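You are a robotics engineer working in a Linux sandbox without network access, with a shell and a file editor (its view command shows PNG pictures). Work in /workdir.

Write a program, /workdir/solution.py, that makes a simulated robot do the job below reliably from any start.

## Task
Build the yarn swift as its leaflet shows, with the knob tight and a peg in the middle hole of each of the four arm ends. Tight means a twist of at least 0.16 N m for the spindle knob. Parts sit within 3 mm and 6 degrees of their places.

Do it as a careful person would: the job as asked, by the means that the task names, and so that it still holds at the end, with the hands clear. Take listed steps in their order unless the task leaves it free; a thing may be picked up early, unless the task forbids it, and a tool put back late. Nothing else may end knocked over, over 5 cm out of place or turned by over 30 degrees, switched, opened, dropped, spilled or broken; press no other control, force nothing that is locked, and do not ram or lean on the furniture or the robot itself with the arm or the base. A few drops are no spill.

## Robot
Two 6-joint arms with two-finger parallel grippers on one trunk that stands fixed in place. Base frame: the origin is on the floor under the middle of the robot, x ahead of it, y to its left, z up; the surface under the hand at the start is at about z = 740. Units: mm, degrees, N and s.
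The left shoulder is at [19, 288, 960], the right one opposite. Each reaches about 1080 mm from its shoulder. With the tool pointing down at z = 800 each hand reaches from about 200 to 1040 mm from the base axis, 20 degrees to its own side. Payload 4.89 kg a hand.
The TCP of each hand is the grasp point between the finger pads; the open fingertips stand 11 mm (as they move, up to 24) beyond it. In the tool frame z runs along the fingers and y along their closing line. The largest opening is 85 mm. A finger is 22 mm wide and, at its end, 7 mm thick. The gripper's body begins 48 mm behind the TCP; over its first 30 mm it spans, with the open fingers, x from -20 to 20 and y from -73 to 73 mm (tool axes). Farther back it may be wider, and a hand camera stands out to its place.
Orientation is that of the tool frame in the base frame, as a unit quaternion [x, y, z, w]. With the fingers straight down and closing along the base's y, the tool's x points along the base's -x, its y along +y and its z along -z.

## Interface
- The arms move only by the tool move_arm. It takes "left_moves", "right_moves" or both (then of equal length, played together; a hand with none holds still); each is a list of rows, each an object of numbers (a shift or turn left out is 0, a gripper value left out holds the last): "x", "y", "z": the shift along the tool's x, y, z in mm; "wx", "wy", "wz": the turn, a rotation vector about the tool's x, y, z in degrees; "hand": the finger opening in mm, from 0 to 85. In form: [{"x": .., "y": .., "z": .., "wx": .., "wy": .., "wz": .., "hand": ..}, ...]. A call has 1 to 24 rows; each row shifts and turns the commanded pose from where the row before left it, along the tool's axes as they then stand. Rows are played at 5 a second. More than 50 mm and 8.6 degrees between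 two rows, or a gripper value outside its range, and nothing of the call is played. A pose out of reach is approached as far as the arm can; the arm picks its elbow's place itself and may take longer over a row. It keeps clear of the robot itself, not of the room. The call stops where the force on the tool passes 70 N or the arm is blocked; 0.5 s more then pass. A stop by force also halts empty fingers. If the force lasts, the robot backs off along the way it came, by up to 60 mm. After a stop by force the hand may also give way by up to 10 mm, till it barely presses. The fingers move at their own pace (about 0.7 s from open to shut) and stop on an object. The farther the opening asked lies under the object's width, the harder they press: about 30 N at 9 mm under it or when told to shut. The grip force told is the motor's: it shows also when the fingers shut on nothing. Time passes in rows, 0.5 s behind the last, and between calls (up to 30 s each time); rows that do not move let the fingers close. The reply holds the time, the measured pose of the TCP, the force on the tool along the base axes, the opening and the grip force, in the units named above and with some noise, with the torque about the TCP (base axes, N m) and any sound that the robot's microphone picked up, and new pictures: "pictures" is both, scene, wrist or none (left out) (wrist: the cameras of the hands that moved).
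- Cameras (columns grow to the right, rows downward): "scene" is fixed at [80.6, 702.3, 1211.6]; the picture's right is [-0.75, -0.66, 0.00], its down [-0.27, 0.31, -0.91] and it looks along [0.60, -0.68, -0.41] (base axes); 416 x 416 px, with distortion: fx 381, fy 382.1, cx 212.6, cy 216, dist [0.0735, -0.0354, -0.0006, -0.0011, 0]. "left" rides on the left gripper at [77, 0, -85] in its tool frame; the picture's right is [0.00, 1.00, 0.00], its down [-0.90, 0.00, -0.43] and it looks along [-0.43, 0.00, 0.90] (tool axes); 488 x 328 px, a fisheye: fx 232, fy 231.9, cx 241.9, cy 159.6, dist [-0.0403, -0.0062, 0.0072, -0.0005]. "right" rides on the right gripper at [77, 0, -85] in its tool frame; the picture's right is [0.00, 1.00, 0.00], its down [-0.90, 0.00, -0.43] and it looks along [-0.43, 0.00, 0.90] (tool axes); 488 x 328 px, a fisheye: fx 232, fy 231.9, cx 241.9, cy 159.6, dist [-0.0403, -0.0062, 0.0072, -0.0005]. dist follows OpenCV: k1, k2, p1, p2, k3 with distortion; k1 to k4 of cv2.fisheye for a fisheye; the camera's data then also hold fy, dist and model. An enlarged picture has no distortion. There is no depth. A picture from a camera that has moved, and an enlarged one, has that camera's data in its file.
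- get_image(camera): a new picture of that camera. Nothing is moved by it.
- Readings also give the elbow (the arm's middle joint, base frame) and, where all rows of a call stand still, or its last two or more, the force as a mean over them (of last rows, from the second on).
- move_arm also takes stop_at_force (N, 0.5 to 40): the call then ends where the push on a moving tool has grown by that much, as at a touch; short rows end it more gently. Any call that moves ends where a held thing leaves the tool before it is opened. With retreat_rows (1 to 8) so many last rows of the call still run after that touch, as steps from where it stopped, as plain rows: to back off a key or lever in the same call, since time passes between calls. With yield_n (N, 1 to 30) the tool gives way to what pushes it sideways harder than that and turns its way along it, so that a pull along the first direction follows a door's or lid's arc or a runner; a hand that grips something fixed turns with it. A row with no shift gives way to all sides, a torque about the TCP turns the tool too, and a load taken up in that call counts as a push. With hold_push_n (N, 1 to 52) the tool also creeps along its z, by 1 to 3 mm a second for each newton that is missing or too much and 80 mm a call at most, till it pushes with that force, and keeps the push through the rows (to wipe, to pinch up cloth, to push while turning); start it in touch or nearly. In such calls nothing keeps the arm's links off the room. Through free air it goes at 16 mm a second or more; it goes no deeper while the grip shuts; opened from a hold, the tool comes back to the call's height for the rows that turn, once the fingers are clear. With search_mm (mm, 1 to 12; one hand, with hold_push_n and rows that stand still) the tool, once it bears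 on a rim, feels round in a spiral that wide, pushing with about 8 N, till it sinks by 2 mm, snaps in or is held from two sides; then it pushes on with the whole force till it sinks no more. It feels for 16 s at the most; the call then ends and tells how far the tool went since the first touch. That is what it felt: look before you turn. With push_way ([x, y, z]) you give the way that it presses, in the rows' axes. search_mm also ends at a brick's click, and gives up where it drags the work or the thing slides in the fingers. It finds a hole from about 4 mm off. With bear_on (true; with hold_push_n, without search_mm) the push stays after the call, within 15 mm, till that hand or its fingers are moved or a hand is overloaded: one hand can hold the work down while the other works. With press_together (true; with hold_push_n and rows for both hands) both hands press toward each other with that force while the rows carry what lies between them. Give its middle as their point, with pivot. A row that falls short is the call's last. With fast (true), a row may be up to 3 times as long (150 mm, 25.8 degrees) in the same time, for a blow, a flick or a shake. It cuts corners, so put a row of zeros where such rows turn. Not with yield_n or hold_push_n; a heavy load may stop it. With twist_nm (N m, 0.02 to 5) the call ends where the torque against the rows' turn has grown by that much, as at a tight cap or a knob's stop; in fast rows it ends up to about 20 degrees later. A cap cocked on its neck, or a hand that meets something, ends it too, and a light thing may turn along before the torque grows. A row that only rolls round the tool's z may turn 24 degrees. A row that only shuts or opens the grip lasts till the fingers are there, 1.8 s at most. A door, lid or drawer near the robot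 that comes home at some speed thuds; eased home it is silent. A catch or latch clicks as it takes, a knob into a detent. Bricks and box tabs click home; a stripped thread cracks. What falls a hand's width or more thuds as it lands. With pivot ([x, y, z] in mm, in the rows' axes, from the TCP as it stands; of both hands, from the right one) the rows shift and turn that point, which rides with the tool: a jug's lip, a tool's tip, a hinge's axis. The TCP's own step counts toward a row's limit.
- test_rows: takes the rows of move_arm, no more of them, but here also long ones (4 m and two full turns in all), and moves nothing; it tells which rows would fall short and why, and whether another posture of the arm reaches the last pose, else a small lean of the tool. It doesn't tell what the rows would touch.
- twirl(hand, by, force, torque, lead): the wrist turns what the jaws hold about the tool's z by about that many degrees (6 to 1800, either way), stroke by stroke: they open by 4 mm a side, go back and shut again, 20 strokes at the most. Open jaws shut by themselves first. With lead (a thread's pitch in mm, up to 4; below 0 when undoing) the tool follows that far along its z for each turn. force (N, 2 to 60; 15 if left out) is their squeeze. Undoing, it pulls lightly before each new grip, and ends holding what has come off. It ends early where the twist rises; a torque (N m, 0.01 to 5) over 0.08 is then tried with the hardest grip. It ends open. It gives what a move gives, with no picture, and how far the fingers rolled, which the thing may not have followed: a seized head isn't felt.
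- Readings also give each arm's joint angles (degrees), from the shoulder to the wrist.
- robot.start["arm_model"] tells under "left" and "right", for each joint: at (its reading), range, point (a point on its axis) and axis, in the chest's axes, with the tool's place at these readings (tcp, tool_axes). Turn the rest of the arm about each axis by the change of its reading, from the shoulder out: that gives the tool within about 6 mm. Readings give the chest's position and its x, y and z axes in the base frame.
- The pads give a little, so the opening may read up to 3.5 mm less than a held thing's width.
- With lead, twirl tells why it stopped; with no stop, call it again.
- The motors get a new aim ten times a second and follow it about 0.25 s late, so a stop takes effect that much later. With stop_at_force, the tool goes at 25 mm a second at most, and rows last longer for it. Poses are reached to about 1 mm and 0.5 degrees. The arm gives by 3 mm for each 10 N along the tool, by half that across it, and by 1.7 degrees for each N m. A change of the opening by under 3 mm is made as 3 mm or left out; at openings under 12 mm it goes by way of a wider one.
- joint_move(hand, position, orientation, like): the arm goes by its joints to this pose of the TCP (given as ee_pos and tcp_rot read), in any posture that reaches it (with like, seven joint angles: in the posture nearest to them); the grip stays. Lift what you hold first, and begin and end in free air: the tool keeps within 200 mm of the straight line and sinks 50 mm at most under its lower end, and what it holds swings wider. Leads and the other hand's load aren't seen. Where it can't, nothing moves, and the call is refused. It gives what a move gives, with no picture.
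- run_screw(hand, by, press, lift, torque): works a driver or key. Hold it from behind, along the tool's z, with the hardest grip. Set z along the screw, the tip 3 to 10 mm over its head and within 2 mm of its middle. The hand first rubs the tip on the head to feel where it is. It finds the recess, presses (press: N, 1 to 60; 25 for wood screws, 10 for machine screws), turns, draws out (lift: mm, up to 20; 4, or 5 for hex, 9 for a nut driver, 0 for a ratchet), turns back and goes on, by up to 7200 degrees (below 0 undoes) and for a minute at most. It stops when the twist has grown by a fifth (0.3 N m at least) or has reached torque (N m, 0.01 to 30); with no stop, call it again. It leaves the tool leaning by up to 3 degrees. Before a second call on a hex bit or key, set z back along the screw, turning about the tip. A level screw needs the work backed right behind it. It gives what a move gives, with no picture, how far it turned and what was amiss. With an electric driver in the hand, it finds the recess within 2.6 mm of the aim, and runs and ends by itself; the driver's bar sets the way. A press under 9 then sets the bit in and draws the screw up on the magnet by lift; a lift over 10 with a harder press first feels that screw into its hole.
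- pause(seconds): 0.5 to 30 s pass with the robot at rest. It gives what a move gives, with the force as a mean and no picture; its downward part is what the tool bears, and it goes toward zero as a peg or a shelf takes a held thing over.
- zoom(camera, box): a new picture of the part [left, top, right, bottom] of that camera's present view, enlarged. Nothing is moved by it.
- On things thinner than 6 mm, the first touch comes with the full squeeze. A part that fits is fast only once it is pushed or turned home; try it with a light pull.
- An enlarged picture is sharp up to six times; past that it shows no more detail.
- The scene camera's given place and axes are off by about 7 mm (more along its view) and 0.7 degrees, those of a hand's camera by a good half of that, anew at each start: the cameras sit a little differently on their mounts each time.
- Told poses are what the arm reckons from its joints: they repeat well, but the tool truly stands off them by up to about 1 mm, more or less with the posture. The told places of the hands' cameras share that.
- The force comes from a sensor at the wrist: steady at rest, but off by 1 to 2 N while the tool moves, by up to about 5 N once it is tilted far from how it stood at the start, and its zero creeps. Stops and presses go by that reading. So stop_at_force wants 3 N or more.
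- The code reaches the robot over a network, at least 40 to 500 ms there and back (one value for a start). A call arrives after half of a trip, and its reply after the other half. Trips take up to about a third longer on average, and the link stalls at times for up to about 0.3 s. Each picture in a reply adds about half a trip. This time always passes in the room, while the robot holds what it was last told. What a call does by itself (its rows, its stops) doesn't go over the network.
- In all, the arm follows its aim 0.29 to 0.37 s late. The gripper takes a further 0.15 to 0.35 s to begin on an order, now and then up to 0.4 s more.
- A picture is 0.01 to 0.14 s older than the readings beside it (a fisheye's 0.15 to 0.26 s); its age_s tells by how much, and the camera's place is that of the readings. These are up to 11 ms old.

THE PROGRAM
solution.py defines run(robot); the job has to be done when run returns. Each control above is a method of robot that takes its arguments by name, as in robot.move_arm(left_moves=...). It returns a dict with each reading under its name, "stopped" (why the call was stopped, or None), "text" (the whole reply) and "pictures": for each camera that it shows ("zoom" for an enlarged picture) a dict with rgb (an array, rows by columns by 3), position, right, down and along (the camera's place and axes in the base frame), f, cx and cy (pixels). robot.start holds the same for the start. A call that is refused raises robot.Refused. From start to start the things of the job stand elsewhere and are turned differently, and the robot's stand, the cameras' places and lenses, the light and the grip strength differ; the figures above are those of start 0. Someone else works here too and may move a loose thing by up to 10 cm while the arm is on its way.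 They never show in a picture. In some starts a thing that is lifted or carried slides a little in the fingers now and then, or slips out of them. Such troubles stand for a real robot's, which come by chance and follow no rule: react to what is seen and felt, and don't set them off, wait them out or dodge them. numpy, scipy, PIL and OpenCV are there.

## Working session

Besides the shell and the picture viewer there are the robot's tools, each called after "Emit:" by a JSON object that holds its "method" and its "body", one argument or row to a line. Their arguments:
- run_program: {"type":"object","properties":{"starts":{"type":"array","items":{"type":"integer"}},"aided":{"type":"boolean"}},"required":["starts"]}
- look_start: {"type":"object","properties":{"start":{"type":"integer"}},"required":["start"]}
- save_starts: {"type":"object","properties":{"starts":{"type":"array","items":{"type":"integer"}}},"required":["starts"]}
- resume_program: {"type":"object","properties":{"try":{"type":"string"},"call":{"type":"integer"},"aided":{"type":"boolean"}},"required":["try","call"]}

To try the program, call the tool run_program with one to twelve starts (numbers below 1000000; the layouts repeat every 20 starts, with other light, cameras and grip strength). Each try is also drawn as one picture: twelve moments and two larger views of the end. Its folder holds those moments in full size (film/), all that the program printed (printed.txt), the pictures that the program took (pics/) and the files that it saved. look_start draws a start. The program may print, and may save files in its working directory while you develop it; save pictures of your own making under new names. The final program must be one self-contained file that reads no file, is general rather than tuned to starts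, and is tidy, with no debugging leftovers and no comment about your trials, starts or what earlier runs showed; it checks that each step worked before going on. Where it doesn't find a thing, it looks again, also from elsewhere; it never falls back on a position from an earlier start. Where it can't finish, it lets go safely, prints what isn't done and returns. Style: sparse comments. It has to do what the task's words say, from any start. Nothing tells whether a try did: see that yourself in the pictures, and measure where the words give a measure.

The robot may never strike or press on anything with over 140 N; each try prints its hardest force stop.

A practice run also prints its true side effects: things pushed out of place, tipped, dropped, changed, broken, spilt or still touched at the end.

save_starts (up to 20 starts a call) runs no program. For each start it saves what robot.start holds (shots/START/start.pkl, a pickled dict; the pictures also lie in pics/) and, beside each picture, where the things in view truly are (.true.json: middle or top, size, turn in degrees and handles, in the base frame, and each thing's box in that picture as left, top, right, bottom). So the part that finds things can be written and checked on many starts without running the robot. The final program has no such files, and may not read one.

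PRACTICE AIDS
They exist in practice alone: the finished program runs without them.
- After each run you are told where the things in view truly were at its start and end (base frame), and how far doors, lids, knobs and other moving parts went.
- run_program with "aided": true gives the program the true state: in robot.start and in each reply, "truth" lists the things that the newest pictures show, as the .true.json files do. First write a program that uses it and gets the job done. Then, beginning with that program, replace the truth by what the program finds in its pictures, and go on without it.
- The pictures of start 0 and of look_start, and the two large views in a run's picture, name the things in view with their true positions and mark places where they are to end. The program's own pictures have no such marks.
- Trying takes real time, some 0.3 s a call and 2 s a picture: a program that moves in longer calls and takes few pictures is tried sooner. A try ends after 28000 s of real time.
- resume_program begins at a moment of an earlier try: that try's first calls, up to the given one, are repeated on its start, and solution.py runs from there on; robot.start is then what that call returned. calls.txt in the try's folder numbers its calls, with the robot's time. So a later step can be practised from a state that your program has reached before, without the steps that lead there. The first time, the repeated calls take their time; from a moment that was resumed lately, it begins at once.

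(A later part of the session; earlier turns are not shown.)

View /workdir/runs/065_start187/film.png

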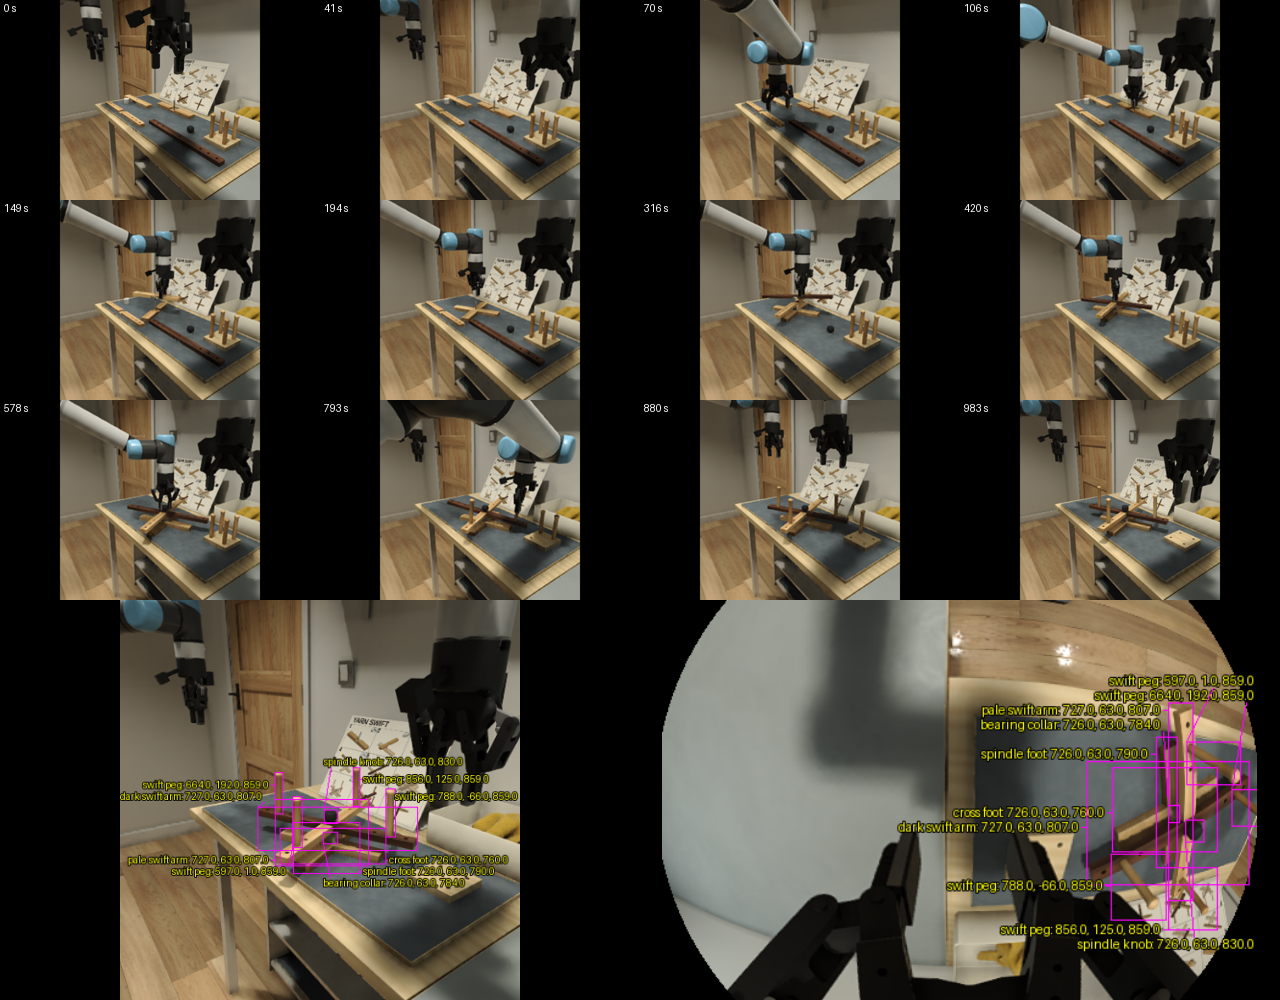

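View /workdir/runs/065_start182/film.png

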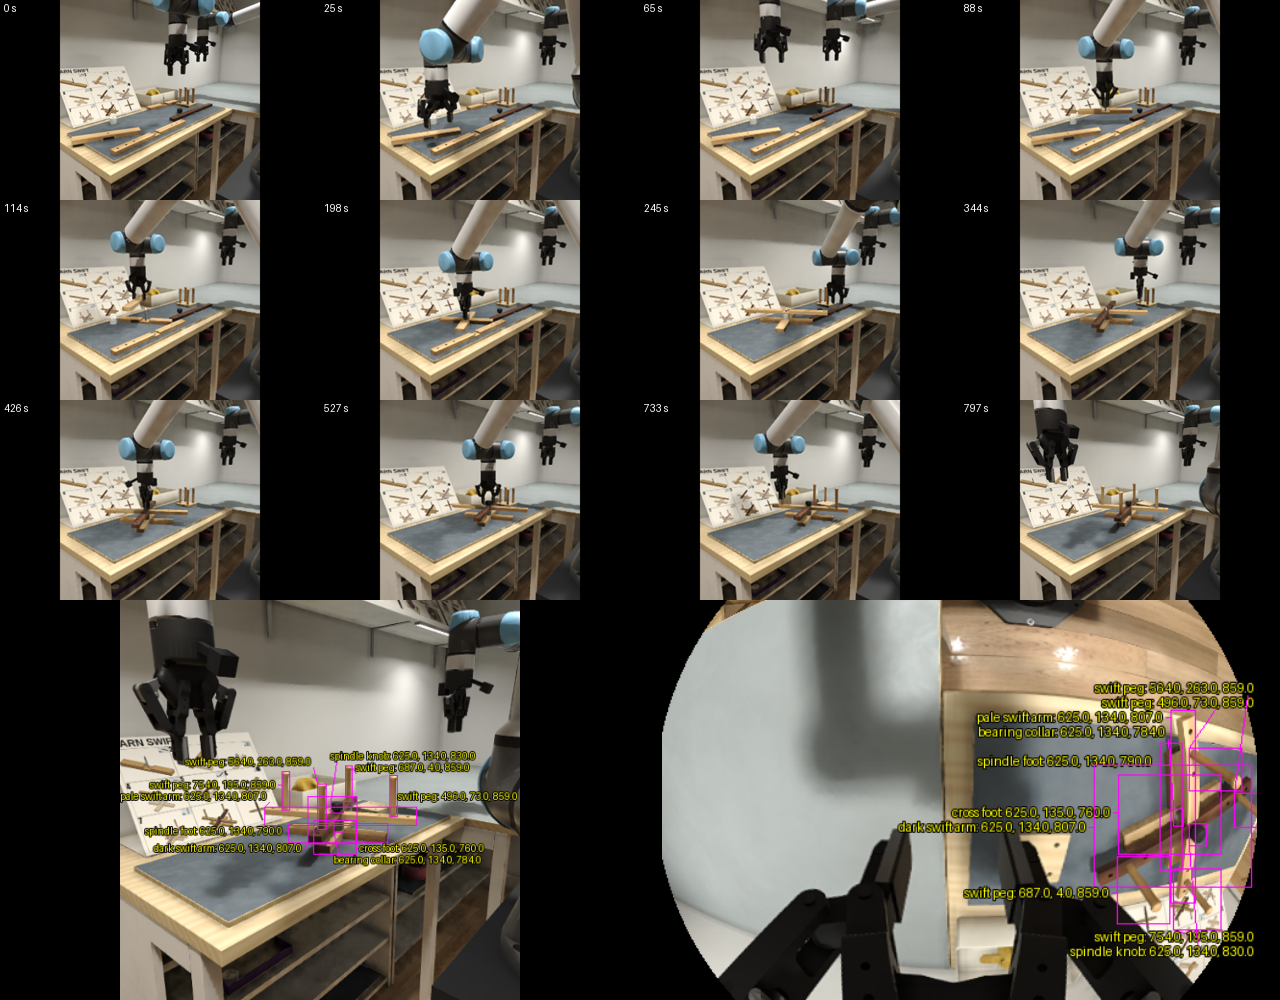

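```bash
cd /workdir && tail -n 150 runs/065_start187/calls.txt | awk '{printf "%s:%s:%s ", $1,$2,substr($4,1,4)} END {print ""}'; ls runs/065_start187/pics/*.png | tail -n 70 | xargs -n1 basename | tr '\n' ' '; cat /tmp/mont.py
```

```text
356:671.5:move 357:675.5:move 358:677.2:move 359:679.0:move 360:680.2:move 361:681.5:move 362:683.1:move 363:685.3:move 364:685.8:zoom 365:686.5:zoom 366:693.0:move 367:694.9:move 368:697.8:move 369:698.2:zoom 370:701.6:move 371:702.1:zoom 372:705.1:move 373:706.9:move 374:708.5:move 375:712.1:move 376:712.5:zoom 377:713.2:zoom 378:715.5:move 379:715.9:zoom 380:716.6:zoom 381:717.3:zoom 382:719.3:move 383:720.6:move 384:722.0:paus 385:726.3:move 386:728.7:move 387:731.8:move 388:736.1:move 389:740.3:move 390:743.5:move 391:745.4:move 392:747.4:move 393:747.8:zoom 394:752.1:move 395:752.6:zoom 396:756.0:move 397:756.3:zoom 398:759.4:move 399:761.0:move 400:762.7:move 401:765.5:move 402:766.0:zoom 403:766.7:zoom 404:768.9:move 405:769.3:zoom 406:769.9:zoom 407:770.6:zoom 408:772.8:move 409:774.0:move 410:775.5:paus 411:779.7:move 412:782.3:move 413:785.1:move 414:789.2:move 415:793.5:move 416:796.8:move 417:798.8:move 418:800.9:move 419:801.4:zoom 420:806.7:move 421:807.2:zoom 422:810.6:move 423:811.2:zoom 424:814.3:move 425:815.9:move 426:817.5:move 427:823.5:move 428:827.8:move 429:828.2:zoom 430:828.8:zoom 431:831.0:move 432:831.5:zoom 433:832.1:zoom 434:832.9:zoom 435:835.1:move 436:836.3:move 437:837.7:paus 438:843.0:move 439:845.4:move 440:848.1:move 441:852.4:move 442:856.7:move 443:859.9:move 444:862.0:move 445:863.9:move 446:864.5:zoom 447:866.3:move 448:867.7:move 449:870.5:move 450:874.9:move 451:875.3:get_ 452:876.0:get_ 453:876.9:zoom 454:878.1:zoom 455:878.9:zoom 456:880.4:zoom 457:881.1:zoom 458:881.8:zoom 459:882.4:zoom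 460:883.2:zoom 461:883.9:zoom 462:886.8:move 463:889.3:move 464:894.7:move 465:895.1:zoom 466:895.7:zoom 467:900.8:move 468:902.4:move 469:910.1:move 470:911.9:move 471:913.4:move 472:915.5:move 473:916.0:zoom 474:916.6:zoom 475:920.8:move 476:922.8:move 477:925.6:move 478:926.1:zoom 479:929.6:move 480:930.0:zoom 481:933.0:move 482:934.6:move 483:936.4:move 484:941.3:move 485:941.7:zoom 486:942.3:zoom 487:944.7:move 488:945.1:zoom 489:945.8:zoom 490:946.6:zoom 491:948.8:move 492:949.9:move 493:951.4:paus 494:955.4:move 495:957.9:move 496:961.2:move 497:965.4:move 498:969.7:move 499:972.9:move 500:974.6:move 501:976.7:move 502:977.2:zoom 503:979.0:move 504:980.2:move 505:983.2:move 
176_zoom.png 179_zoom.png 180_zoom.png 185_zoom.png 186_zoom.png 189_zoom.png 190_zoom.png 191_zoom.png 192_zoom.png 201_zoom.png 202_zoom.png 204_zoom.png 206_zoom.png 212_zoom.png 213_zoom.png 215_zoom.png 216_zoom.png 217_zoom.png 226_zoom.png 228_zoom.png 229_zoom.png 409_zoom.png 410_zoom.png 414_zoom.png 416_zoom.png 422_zoom.png 423_zoom.png 425_zoom.png 426_zoom.png 427_zoom.png 439_zoom.png 442_zoom.png 444_zoom.png 449_zoom.png 450_zoom.png 452_zoom.png 453_zoom.png 454_zoom.png 467_zoom.png 469_zoom.png 471_zoom.png 477_zoom.png 478_zoom.png 480_zoom.png 481_zoom.png 482_zoom.png 495_zoom.png 500_left.png 501_right.png 502_zoom.png 503_zoom.png 504_zoom.png 505_zoom.png 507_zoom.png 508_zoom.png 509_zoom.png 510_zoom.png 511_zoom.png 515_zoom.png 516_zoom.png 523_zoom.png 524_zoom.png 528_zoom.png 531_zoom.png 536_zoom.png 537_zoom.png 539_zoom.png 540_zoom.png 541_zoom.png 553_zoom.png import sys
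from PIL import Image, ImageDraw
run, out, cols = sys.argv[1], sys.argv[2], int(sys.argv[3]); names = sys.argv[4:]
W,H=400,270
im = Image.new('RGB',(W*cols,H*((len(names)+cols-1)//cols)))
for i,n in enumerate(names):
    p=Image.open(f'runs/{run}/pics/{n}.png'); p.thumbnail((W,H)); im.paste(p,(i%cols*W,i//cols*H)); ImageDraw.Draw(im).text((i%cols*W+3,i//cols*H+3),n,fill=(255,255,0))
im.save(out)
```

```bash
cd /workdir && python3 /tmp/mont.py 065_start187 m.png 4 469_zoom 471_zoom 477_zoom 480_zoom 482_zoom 495_zoom 500_left 501_right 507_zoom 508_zoom 509_zoom 510_zoom 511_zoom 528_zoom 531_zoom 553_zoom; ls runs/065_start187/film
```

```text
00_0s.png
01_41s.png
02_70s.png
03_106s.png
04_149s.png
05_194s.png
06_316s.png
07_420s.png
08_578s.png
09_793s.png
10_880s.png
11_983s.png
```

View /workdir/m.png

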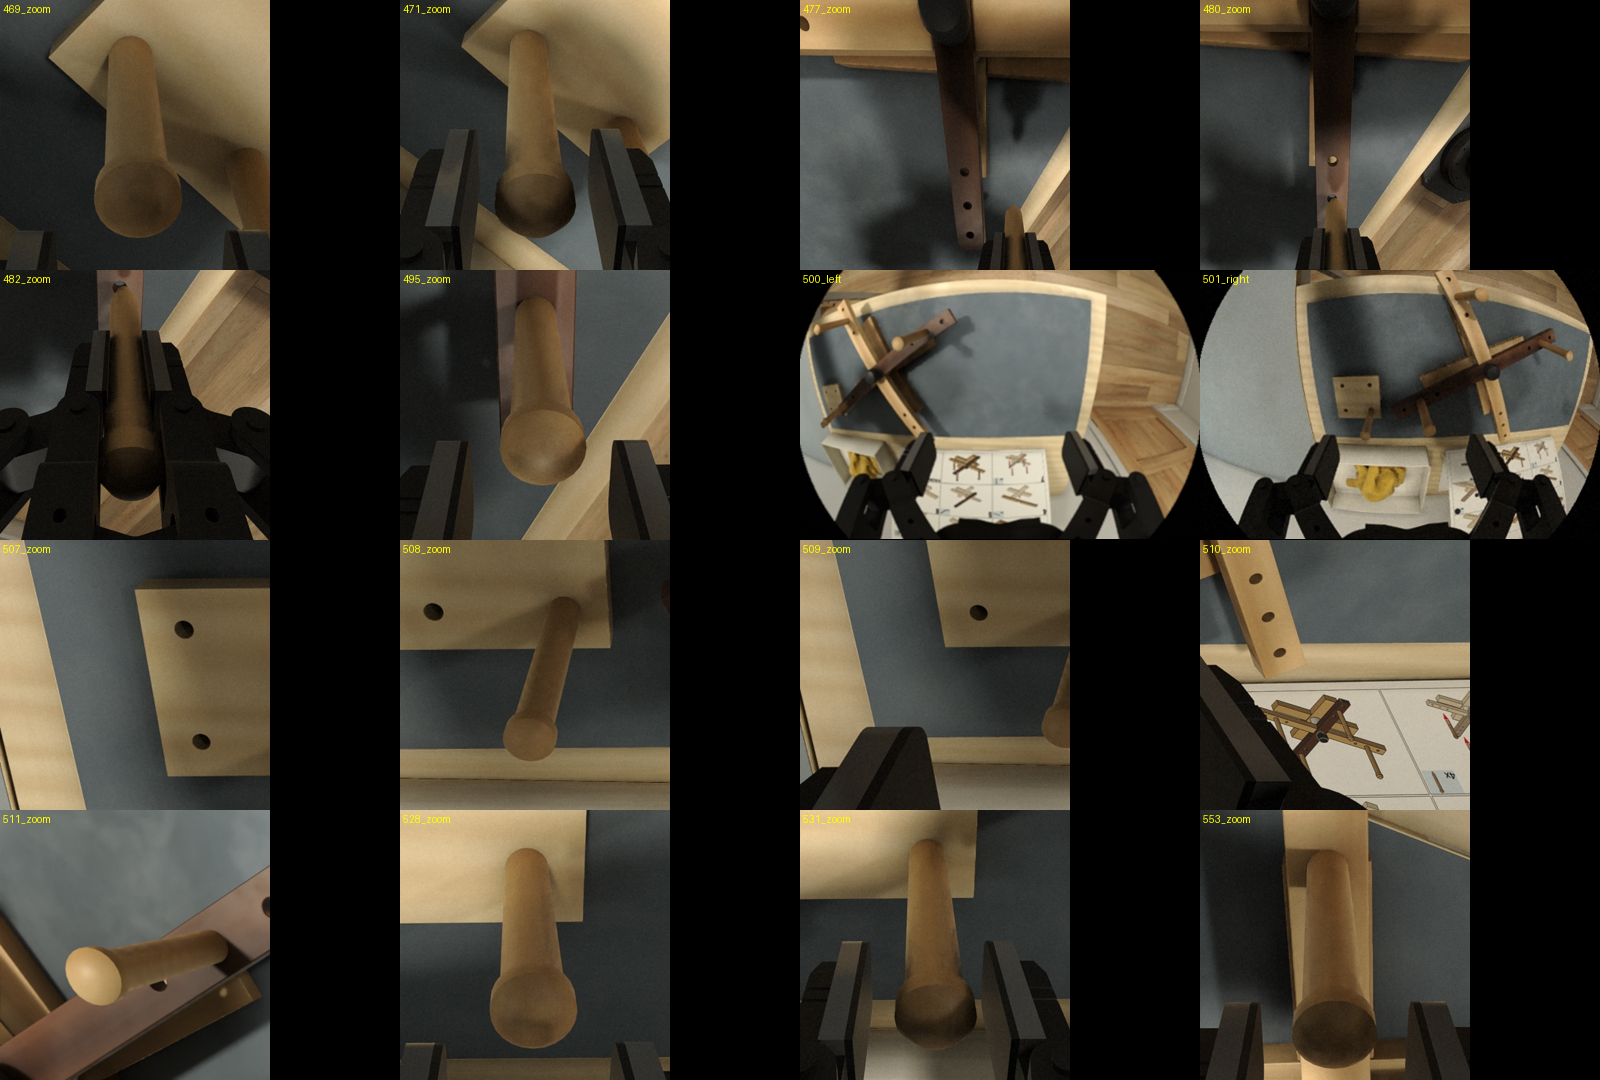

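Emit:
{"method": "run_program", "body": {
  "starts": [190,191,192,193,194,195,196,197,198,199]
}}

```text
start 190: the program ran to its end; ended at 786 s after 483 calls; force stops 0; side effects: none; picture: runs/066_start190/film.png
truly, at the start (base frame, mm): spindle foot middle [715.0, -30.0, 790.0], turned -94.0 degrees; cross foot middle [711.0, 299.0, 760.0], turned -104.0 degrees; bearing collar middle [573.0, 268.0, 766.0], turned 87.0 degrees; pale swift arm middle [520.0, 190.0, 759.0], turned -89.0 degrees; dark swift arm middle [590.0, -194.0, 759.0], turned -89.0 degrees; swift peg middle [686.0, -271.0, 810.0], turned -89.0 degrees; swift peg middle [687.0, -331.0, 810.0], turned -89.0 degrees; swift peg middle [746.0, -270.0, 810.0], turned -89.0 degrees; swift peg middle [747.0, -330.0, 810.0], turned -89.0 degrees; spindle knob middle [669.0, -197.0, 764.0], turned -89.0 degrees; swift board middle [659.0, 3.0, 753.0], turned -89.0 degrees
truly, at the end (base frame, mm): spindle foot middle [639.0, 105.0, 790.0], turned -62.0 degrees; cross foot middle [639.0, 105.0, 760.0], turned -152.0 degrees; bearing collar middle [640.0, 105.0, 784.0], turned 8.0 degrees; pale swift arm middle [640.0, 105.0, 807.0], turned 118.0 degrees; dark swift arm middle [640.0, 105.0, 807.0], turned 28.0 degrees; swift peg middle [572.0, 232.0, 859.0], turned 58.0 degrees; swift peg middle [766.0, 172.0, 859.0], turned 163.0 degrees; swift peg middle [513.0, 38.0, 859.0], turned -63.0 degrees; swift peg middle [706.0, -22.0, 859.0], turned 163.0 degrees; spindle knob middle [639.0, 105.0, 830.0], turned -56.0 degrees
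The swift is built.

start 191: the program ran to its end; ended at 1036 s after 536 calls; force stops 0; side effects: none; picture: runs/066_start191/film.png
truly, at the start (base frame, mm): spindle foot middle [802.0, 38.0, 790.0], turned 70.0 degrees; cross foot middle [760.0, 346.0, 760.0], turned -104.0 degrees; bearing collar middle [660.0, 318.0, 766.0], turned -74.0 degrees; pale swift arm middle [575.0, 250.0, 759.0], turned -90.0 degrees; dark swift arm middle [636.0, -135.0, 759.0], turned -90.0 degrees; swift peg middle [730.0, -215.0, 810.0], turned -90.0 degrees; swift peg middle [730.0, -275.0, 810.0], turned -90.0 degrees; swift peg middle [790.0, -215.0, 810.0], turned -90.0 degrees; swift peg middle [790.0, -275.0, 810.0], turned -90.0 degrees; spindle knob middle [718.0, -162.0, 764.0], turned 136.0 degrees; swift board middle [710.0, 60.0, 753.0], turned -90.0 degrees
truly, at the end (base frame, mm): spindle foot middle [695.0, 49.0, 790.0], turned 123.0 degrees; cross foot middle [695.0, 49.0, 760.0], turned -147.0 degrees; bearing collar middle [695.0, 49.0, 784.0], turned -108.0 degrees; pale swift arm middle [695.0, 49.0, 807.0], turned 123.0 degrees; dark swift arm middle [695.0, 49.0, 807.0], turned 33.0 degrees; swift peg middle [814.0, 128.0, 859.0], turned 78.0 degrees; swift peg middle [616.0, 168.0, 859.0], turned 64.0 degrees; swift peg middle [576.0, -30.0, 859.0], turned -72.0 degrees; swift peg middle [774.0, -71.0, 859.0], turned 169.0 degrees; spindle knob middle [695.0, 49.0, 830.0], turned 146.0 degrees
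Mishap: the dark arm slipped out of the fingers
The swift is built.

start 192: the program ran to its end; ended at 924 s after 491 calls; force stops 0; side effects: none; picture: runs/066_start192/film.png
truly, at the start (base frame, mm): spindle foot middle [798.0, 50.0, 790.0], turned -45.0 degrees; cross foot middle [801.0, 348.0, 760.0], turned -75.0 degrees; bearing collar middle [707.0, 336.0, 766.0], turned -59.0 degrees; pale swift arm middle [613.0, 240.0, 759.0], turned -90.0 degrees; dark swift arm middle [675.0, -145.0, 759.0], turned -90.0 degrees; swift peg middle [769.0, -225.0, 810.0], turned -90.0 degrees; swift peg middle [769.0, -285.0, 810.0], turned -90.0 degrees; swift peg middle [829.0, -225.0, 810.0], turned -90.0 degrees; swift peg middle [829.0, -285.0, 810.0], turned -90.0 degrees; spindle knob middle [724.0, -97.0, 764.0], turned -166.0 degrees; swift board middle [748.0, 50.0, 753.0], turned -90.0 degrees; yellow baby jumper middle [1072.0, -209.0, 769.0], its own corners (two of the hem, then the upper outer ends) [[1031.0, -138.0, 746.0], [1138.0, -320.0, 749.0], [1123.0, -180.0, 748.0], [1115.0, -181.0, 745.0]], the middle of its top edge [1109.0, -152.0, 759.0], 21% lying open; swift leaflet middle [1064.0, 156.0, 873.0], turned -93.0 degrees
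truly, at the end (base frame, mm): spindle foot middle [716.0, 65.0, 790.0], turned -54.0 degrees; cross foot middle [716.0, 65.0, 760.0], turned -143.0 degrees; bearing collar middle [716.0, 65.0, 784.0], turned -88.0 degrees; pale swift arm middle [716.0, 65.0, 807.0], turned 127.0 degrees; dark swift arm middle [716.0, 65.0, 807.0], turned -143.0 degrees; swift peg middle [831.0, 150.0, 859.0], turned 82.0 degrees; swift peg middle [630.0, 180.0, 859.0], turned 68.0 degrees; swift peg middle [602.0, -20.0, 859.0], turned -68.0 degrees; swift peg middle [801.0, -50.0, 859.0], turned 172.0 degrees; spindle knob middle [716.0, 65.0, 830.0], turned -136.0 degrees
The swift is built.

start 193: the program ran to its end; ended at 909 s after 492 calls; force stops 0; side effects: none; picture: runs/066_start193/film.png
truly, at the start (base frame, mm): spindle foot middle [716.0, 84.0, 790.0], turned -98.0 degrees; cross foot middle [642.0, 216.0, 760.0], turned -91.0 degrees; bearing collar middle [585.0, 277.0, 766.0], turned -85.0 degrees; pale swift arm middle [470.0, 154.0, 759.0], turned -91.0 degrees; dark swift arm middle [524.0, -232.0, 759.0], turned -91.0 degrees; swift peg middle [616.0, -314.0, 810.0], turned -91.0 degrees; swift peg middle [615.0, -374.0, 810.0], turned -91.0 degrees; swift peg middle [676.0, -315.0, 810.0], turned -91.0 degrees; swift peg middle [675.0, -375.0, 810.0], turned -91.0 degrees; spindle knob middle [587.0, -217.0, 764.0], turned 13.0 degrees; swift leaflet middle [916.0, 130.0, 873.0], turned -89.0 degrees; yellow baby jumper middle [922.0, -309.0, 769.0], its own corners (two of the hem, then the upper outer ends) [[881.0, -238.0, 746.0], [988.0, -419.0, 749.0], [973.0, -279.0, 748.0], [965.0, -281.0, 745.0]], the middle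 of its top edge [959.0, -252.0, 759.0], 21% lying open; finishing basket middle [925.0, -325.0, 780.0], turned -90.0 degrees; swift board middle [602.0, -39.0, 753.0], turned -91.0 degrees
truly, at the end (base frame, mm): spindle foot middle [586.0, -40.0, 790.0], turned -61.0 degrees; cross foot middle [586.0, -39.0, 760.0], turned 29.0 degrees; bearing collar middle [586.0, -40.0, 784.0], turned -116.0 degrees; pale swift arm middle [587.0, -40.0, 807.0], turned -60.0 degrees; dark swift arm middle [587.0, -40.0, 807.0], turned -150.0 degrees; swift peg middle [463.0, -112.0, 859.0], turned -59.0 degrees; swift peg middle [710.0, 32.0, 859.0], turned -16.0 degrees; swift peg middle [515.0, 85.0, 859.0], turned 0.0 degrees; swift peg middle [658.0, -163.0, 859.0], turned -105.0 degrees; spindle knob middle [586.0, -40.0, 830.0], turned 36.0 degrees
The swift is built.

start 194: the program ran to its end; ended at 778 s after 510 calls; force stops 0; side effects: none; picture: runs/066_start194/film.png
truly, at the start (base frame, mm): spindle foot middle [911.0, 19.0, 790.0], turned -86.0 degrees; cross foot middle [843.0, 315.0, 760.0], turned 80.0 degrees; bearing collar middle [740.0, 322.0, 766.0], turned -89.0 degrees; pale swift arm middle [629.0, 295.0, 759.0], turned -89.0 degrees; dark swift arm middle [695.0, -90.0, 759.0], turned -89.0 degrees; swift peg middle [790.0, -168.0, 810.0], turned -89.0 degrees; swift peg middle [790.0, -228.0, 810.0], turned -89.0 degrees; swift peg middle [850.0, -168.0, 810.0], turned -89.0 degrees; swift peg middle [850.0, -228.0, 810.0], turned -89.0 degrees; spindle knob middle [774.0, -94.0, 764.0], turned -89.0 degrees; swift board middle [766.0, 106.0, 753.0], turned -89.0 degrees
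truly, at the end (base frame, mm): spindle foot middle [735.0, 65.0, 790.0], turned -57.0 degrees; cross foot middle [735.0, 65.0, 760.0], turned 33.0 degrees; bearing collar middle [736.0, 65.0, 784.0], turned -97.0 degrees; pale swift arm middle [736.0, 65.0, 807.0], turned 123.0 degrees; dark swift arm middle [736.0, 65.0, 807.0], turned -148.0 degrees; swift peg middle [856.0, 142.0, 859.0], turned 78.0 degrees; swift peg middle [658.0, 186.0, 859.0], turned 62.0 degrees; swift peg middle [616.0, -11.0, 859.0], turned -73.0 degrees; swift peg middle [812.0, -55.0, 859.0], turned 167.0 degrees; spindle knob middle [735.0, 65.0, 830.0], turned -80.0 degrees
The swift is built.

start 195: the program ran to its end; ended at 721 s after 505 calls; force stops 0; side effects: none; picture: runs/066_start195/film.png
truly, at the start (base frame, mm): spindle foot middle [755.0, 170.0, 790.0], turned -43.0 degrees; cross foot middle [731.0, 424.0, 760.0], turned -88.0 degrees; bearing collar middle [652.0, 366.0, 766.0], turned 103.0 degrees; pale swift arm middle [564.0, 353.0, 759.0], turned -88.0 degrees; dark swift arm middle [638.0, -29.0, 759.0], turned -88.0 degrees; swift peg middle [735.0, -106.0, 810.0], turned -88.0 degrees; swift peg middle [737.0, -166.0, 810.0], turned -88.0 degrees; swift peg middle [795.0, -104.0, 810.0], turned -88.0 degrees; swift peg middle [797.0, -164.0, 810.0], turned -88.0 degrees; spindle knob middle [717.0, -32.0, 764.0], turned -88.0 degrees; swift board middle [705.0, 168.0, 753.0], turned -88.0 degrees
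truly, at the end (base frame, mm): spindle foot middle [675.0, 123.0, 790.0], turned -53.0 degrees; cross foot middle [675.0, 123.0, 760.0], turned -143.0 degrees; bearing collar middle [676.0, 123.0, 784.0], turned 23.0 degrees; pale swift arm middle [675.0, 123.0, 807.0], turned 127.0 degrees; dark swift arm middle [675.0, 123.0, 807.0], turned -143.0 degrees; swift peg middle [789.0, 210.0, 859.0], turned 83.0 degrees; swift peg middle [588.0, 237.0, 859.0], turned 68.0 degrees; swift peg middle [562.0, 37.0, 859.0], turned -68.0 degrees; swift peg middle [761.0, 9.0, 859.0], turned 172.0 degrees; spindle knob middle [675.0, 123.0, 830.0], turned -62.0 degrees
The swift is built.

start 196: the program ran to its end; ended at 806 s after 484 calls; force stops 0; side effects: none; picture: runs/066_start196/film.png
truly, at the start (base frame, mm): spindle foot middle [703.0, 18.0, 790.0], turned -70.0 degrees; cross foot middle [656.0, 354.0, 760.0], turned -93.0 degrees; bearing collar middle [779.0, 295.0, 766.0], turned -140.0 degrees; pale swift arm middle [521.0, 234.0, 759.0], turned -89.0 degrees; dark swift arm middle [588.0, -150.0, 759.0], turned -89.0 degrees; swift peg middle [683.0, -229.0, 810.0], turned -89.0 degrees; swift peg middle [684.0, -289.0, 810.0], turned -89.0 degrees; swift peg middle [743.0, -228.0, 810.0], turned -89.0 degrees; swift peg middle [744.0, -288.0, 810.0], turned -89.0 degrees; spindle knob middle [664.0, -173.0, 764.0], turned -74.0 degrees; swift board middle [659.0, 46.0, 753.0], turned -89.0 degrees
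truly, at the end (base frame, mm): spindle foot middle [644.0, 127.0, 790.0], turned -150.0 degrees; cross foot middle [643.0, 127.0, 760.0], turned -60.0 degrees; bearing collar middle [644.0, 127.0, 784.0], turned -131.0 degrees; pale swift arm middle [644.0, 127.0, 807.0], turned 30.0 degrees; dark swift arm middle [644.0, 127.0, 807.0], turned 120.0 degrees; swift peg middle [571.0, 251.0, 859.0], turned 60.0 degrees; swift peg middle [767.0, 199.0, 859.0], turned 164.0 degrees; swift peg middle [520.0, 55.0, 859.0], turned -62.0 degrees; swift peg middle [715.0, 4.0, 859.0], turned 165.0 degrees; spindle knob middle [644.0, 127.0, 830.0], turned -56.0 degrees
The swift is built.

start 197: the program ran to its end; ended at 1048 s after 509 calls; force stops 0; side effects: none; picture: runs/066_start197/film.png
truly, at the start (base frame, mm): spindle foot middle [774.0, -12.0, 790.0], turned 101.0 degrees; cross foot middle [770.0, 269.0, 760.0], turned 110.0 degrees; bearing collar middle [634.0, 315.0, 766.0], turned -177.0 degrees; pale swift arm middle [514.0, 198.0, 759.0], turned -90.0 degrees; dark swift arm middle [578.0, -186.0, 759.0], turned -90.0 degrees; swift peg middle [672.0, -266.0, 810.0], turned -90.0 degrees; swift peg middle [673.0, -326.0, 810.0], turned -90.0 degrees; swift peg middle [732.0, -265.0, 810.0], turned -90.0 degrees; swift peg middle [733.0, -325.0, 810.0], turned -90.0 degrees; spindle knob middle [657.0, -191.0, 764.0], turned -90.0 degrees; swift board middle [650.0, 9.0, 753.0], turned -90.0 degrees
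truly, at the end (base frame, mm): spindle foot middle [633.0, 130.0, 790.0], turned 121.0 degrees; cross foot middle [633.0, 130.0, 760.0], turned -149.0 degrees; bearing collar middle [633.0, 130.0, 784.0], turned 144.0 degrees; pale swift arm middle [634.0, 130.0, 807.0], turned 121.0 degrees; dark swift arm middle [634.0, 130.0, 807.0], turned -149.0 degrees; swift peg middle [559.0, 252.0, 859.0], turned 77.0 degrees; swift peg middle [756.0, 204.0, 859.0], turned 166.0 degrees; swift peg middle [511.0, 56.0, 858.0], turned -60.0 degrees; swift peg middle [707.0, 7.0, 859.0], turned 166.0 degrees; spindle knob middle [633.0, 130.0, 830.0], turned -65.0 degrees
Mishap: the knob is not seated
The swift is built.

start 198: the program ran to its end; ended at 829 s after 517 calls; force stops 0; side effects: none; picture: runs/066_start198/film.png
truly, at the start (base frame, mm): spindle foot middle [724.0, 84.0, 790.0], turned -120.0 degrees; cross foot middle [689.0, 365.0, 760.0], turned -91.0 degrees; bearing collar middle [757.0, 366.0, 766.0], turned 41.0 degrees; pale swift arm middle [518.0, 304.0, 759.0], turned -91.0 degrees; dark swift arm middle [570.0, -82.0, 759.0], turned -91.0 degrees; swift peg middle [663.0, -164.0, 810.0], turned -91.0 degrees; swift peg middle [661.0, -224.0, 810.0], turned -91.0 degrees; swift peg middle [723.0, -165.0, 810.0], turned -91.0 degrees; swift peg middle [721.0, -225.0, 810.0], turned -91.0 degrees; spindle knob middle [661.0, -106.0, 764.0], turned -80.0 degrees; swift board middle [649.0, 111.0, 753.0], turned -91.0 degrees
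truly, at the end (base frame, mm): spindle foot middle [633.0, 125.0, 790.0], turned -59.0 degrees; cross foot middle [633.0, 125.0, 760.0], turned -149.0 degrees; bearing collar middle [633.0, 125.0, 784.0], turned 6.0 degrees; pale swift arm middle [633.0, 124.0, 807.0], turned -61.0 degrees; dark swift arm middle [633.0, 125.0, 807.0], turned -151.0 degrees; swift peg middle [508.0, 55.0, 859.0], turned -104.0 degrees; swift peg middle [703.0, -1.0, 859.0], turned -121.0 degrees; swift peg middle [758.0, 194.0, 859.0], turned -63.0 degrees; swift peg middle [564.0, 249.0, 859.0], turned -16.0 degrees; spindle knob middle [633.0, 125.0, 830.0], turned -55.0 degrees
The swift is built.

start 199: the program ran to its end; ended at 703 s after 486 calls; force stops 0; side effects: none; picture: runs/066_start199/film.png
truly, at the start (base frame, mm): spindle foot middle [670.0, 169.0, 790.0], turned -100.0 degrees; cross foot middle [618.0, 389.0, 760.0], turned -19.0 degrees; bearing collar middle [507.0, 261.0, 766.0], turned 25.0 degrees; pale swift arm middle [440.0, 78.0, 759.0], turned -88.0 degrees; dark swift arm middle [531.0, -152.0, 759.0], turned -88.0 degrees; swift peg middle [627.0, -229.0, 810.0], turned -88.0 degrees; swift peg middle [629.0, -289.0, 810.0], turned -88.0 degrees; swift peg middle [687.0, -227.0, 810.0], turned -88.0 degrees; swift peg middle [689.0, -287.0, 810.0], turned -88.0 degrees; spindle knob middle [590.0, -154.0, 764.0], turned -54.0 degrees; swift leaflet middle [909.0, 198.0, 873.0], turned -93.0 degrees; swift board middle [599.0, 46.0, 753.0], turned -88.0 degrees; yellow baby jumper middle [922.0, -209.0, 769.0], its own corners (two of the hem, then the upper outer ends) [[881.0, -138.0, 746.0], [988.0, -319.0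, 749.0], [973.0, -179.0, 748.0], [965.0, -181.0, 745.0]], the middle of its top edge [959.0, -152.0, 759.0], 21% lying open; finishing basket middle [925.0, -225.0, 780.0], turned -90.0 degrees
truly, at the end (base frame, mm): spindle foot middle [583.0, 145.0, 790.0], turned -91.0 degrees; cross foot middle [582.0, 145.0, 760.0], turned -1.0 degrees; bearing collar middle [583.0, 145.0, 784.0], turned 15.0 degrees; pale swift arm middle [583.0, 145.0, 807.0], turned 88.0 degrees; dark swift arm middle [583.0, 145.0, 807.0], turned 178.0 degrees; swift peg middle [587.0, 288.0, 859.0], turned 134.0 degrees; swift peg middle [726.0, 141.0, 859.0], turned 133.0 degrees; swift peg middle [579.0, 3.0, 859.0], turned -47.0 degrees; swift peg middle [440.0, 150.0, 859.0], turned -48.0 degrees; spindle knob middle [583.0, 145.0, 830.0], turned -21.0 degrees
The swift is built.
```

```bash
cd /workdir && grep -n "get_image" runs/066_start197/calls.txt; ls runs/066_start197/pics/*.png | xargs -n1 basename | sed 's/.png//' | tr '\n' ' '; cmp solution.py runs/066_start197/solution.py && cmp solution.py dev/final_065.py && echo same
```

```text
3:3 4.9 s get_image
4:4 5.7 s get_image
35:35 77.7 s get_image
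36:36 78.5 s get_image
202:202 429.4 s get_image
203:203 430.3 s get_image
000_left 000_right 000_scene 003_left 004_right 006_zoom 007_zoom 011_zoom 014_zoom 016_zoom 019_zoom 022_zoom 024_zoom 029_zoom 031_zoom 034_zoom 037_zoom 039_zoom 042_zoom 046_left 047_right 049_zoom 050_zoom 051_zoom 052_zoom 053_zoom 055_zoom 056_zoom 057_zoom 058_zoom 060_zoom 061_zoom 062_zoom 063_zoom 069_zoom 070_zoom 072_zoom 074_zoom 080_zoom 081_zoom 088_zoom 089_zoom 094_zoom 095_zoom 098_zoom 099_zoom 105_zoom 106_zoom 109_zoom 110_zoom 111_zoom 112_zoom 124_zoom 125_zoom 129_zoom 131_zoom 137_zoom 138_zoom 140_zoom 142_zoom 143_zoom 151_zoom 153_zoom 154_zoom 157_zoom 158_zoom 163_zoom 164_zoom 167_zoom 168_zoom 169_zoom 170_zoom 179_zoom 180_zoom 182_zoom 183_zoom 186_zoom 187_zoom 194_zoom 195_zoom 197_zoom 198_zoom 199_zoom 200_zoom 209_zoom 210_zoom 213_zoom 215_zoom 221_zoom 222_zoom 224_zoom 225_zoom 226_zoom 236_zoom 241_left 242_right 243_zoom 244_zoom 245_zoom 246_zoom 248_zoom 249_zoom 250_zoom 251_zoom 255_zoom 256_zoom 430_zoom 431_zoom 436_zoom 438_zoom 444_zoom 445_zoom 447_zoom 448_zoom 449_zoom 463_zoom 465_zoom 467_zoom 473_zoom 474_zoom 476_zoom 477_zoom 478_zoom 490_zoom 493_zoom 495_zoom 501_zoom 502_zoom 504_zoom 505_zoom 506_zoom 520_zoom 523_zoom 524_zoom 532_zoom 533_zoom 536_zoom 538_zoom 543_zoom 544_zoom 546_zoom 547_zoom 548_zoom 562_zoom same
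```

View /workdir/runs/066_start197/film.png

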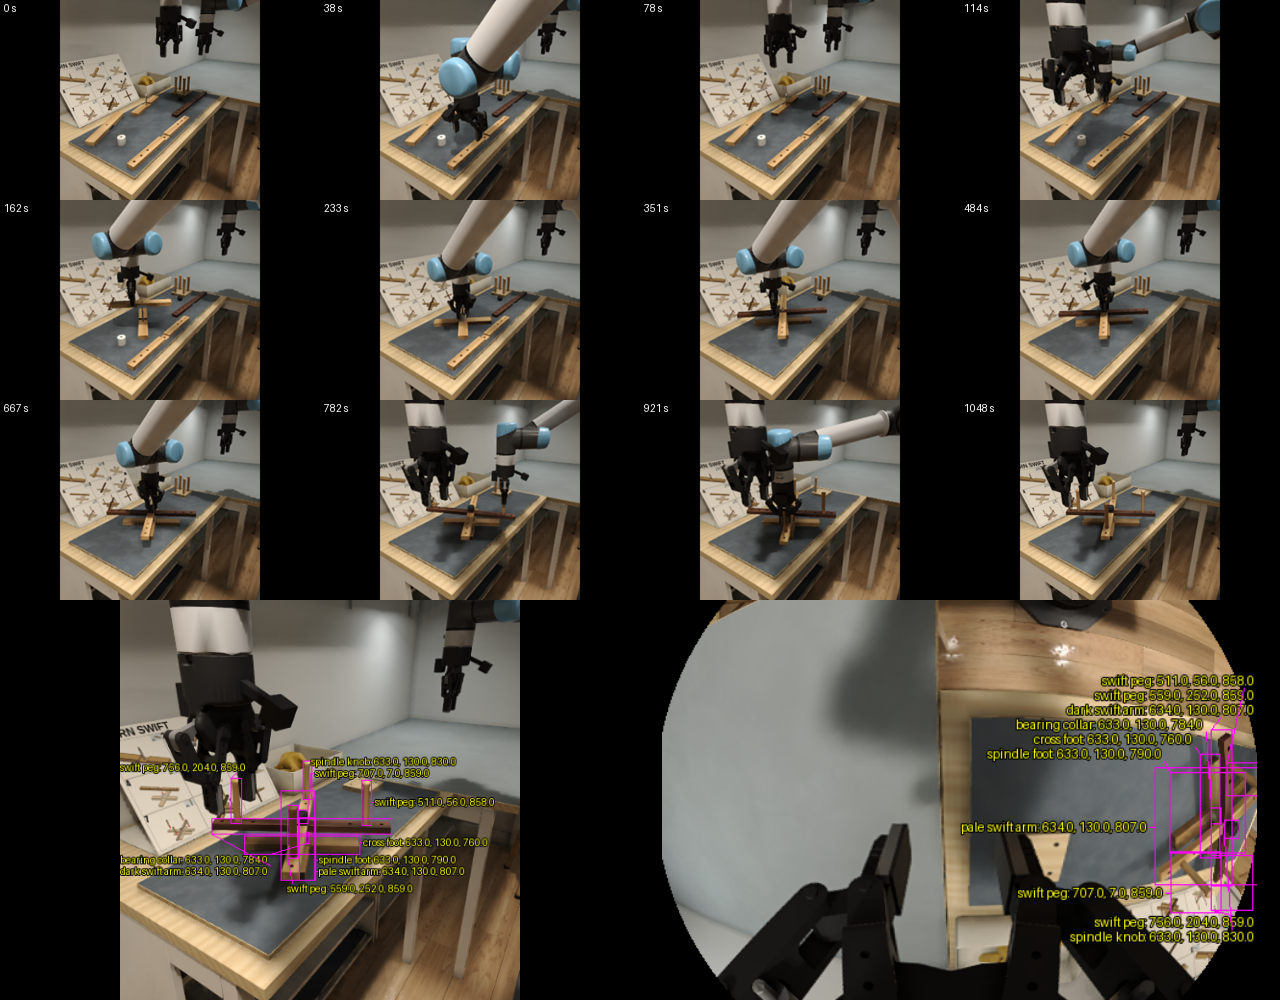

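```bash
cd /workdir && python3 /tmp/mont.py 066_start197 m.png 4 226_zoom 236_zoom 241_left 242_right 245_zoom 246_zoom 255_zoom 430_zoom
```

```text
(no output)
```

View /workdir/m.png

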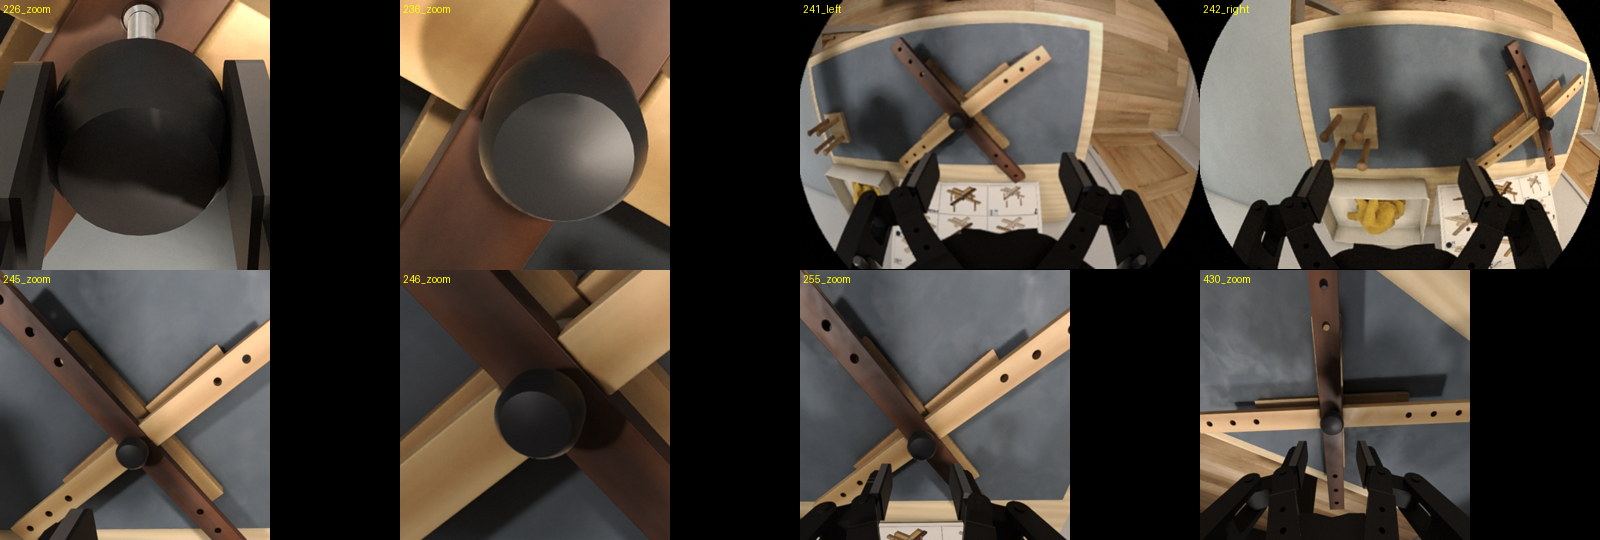

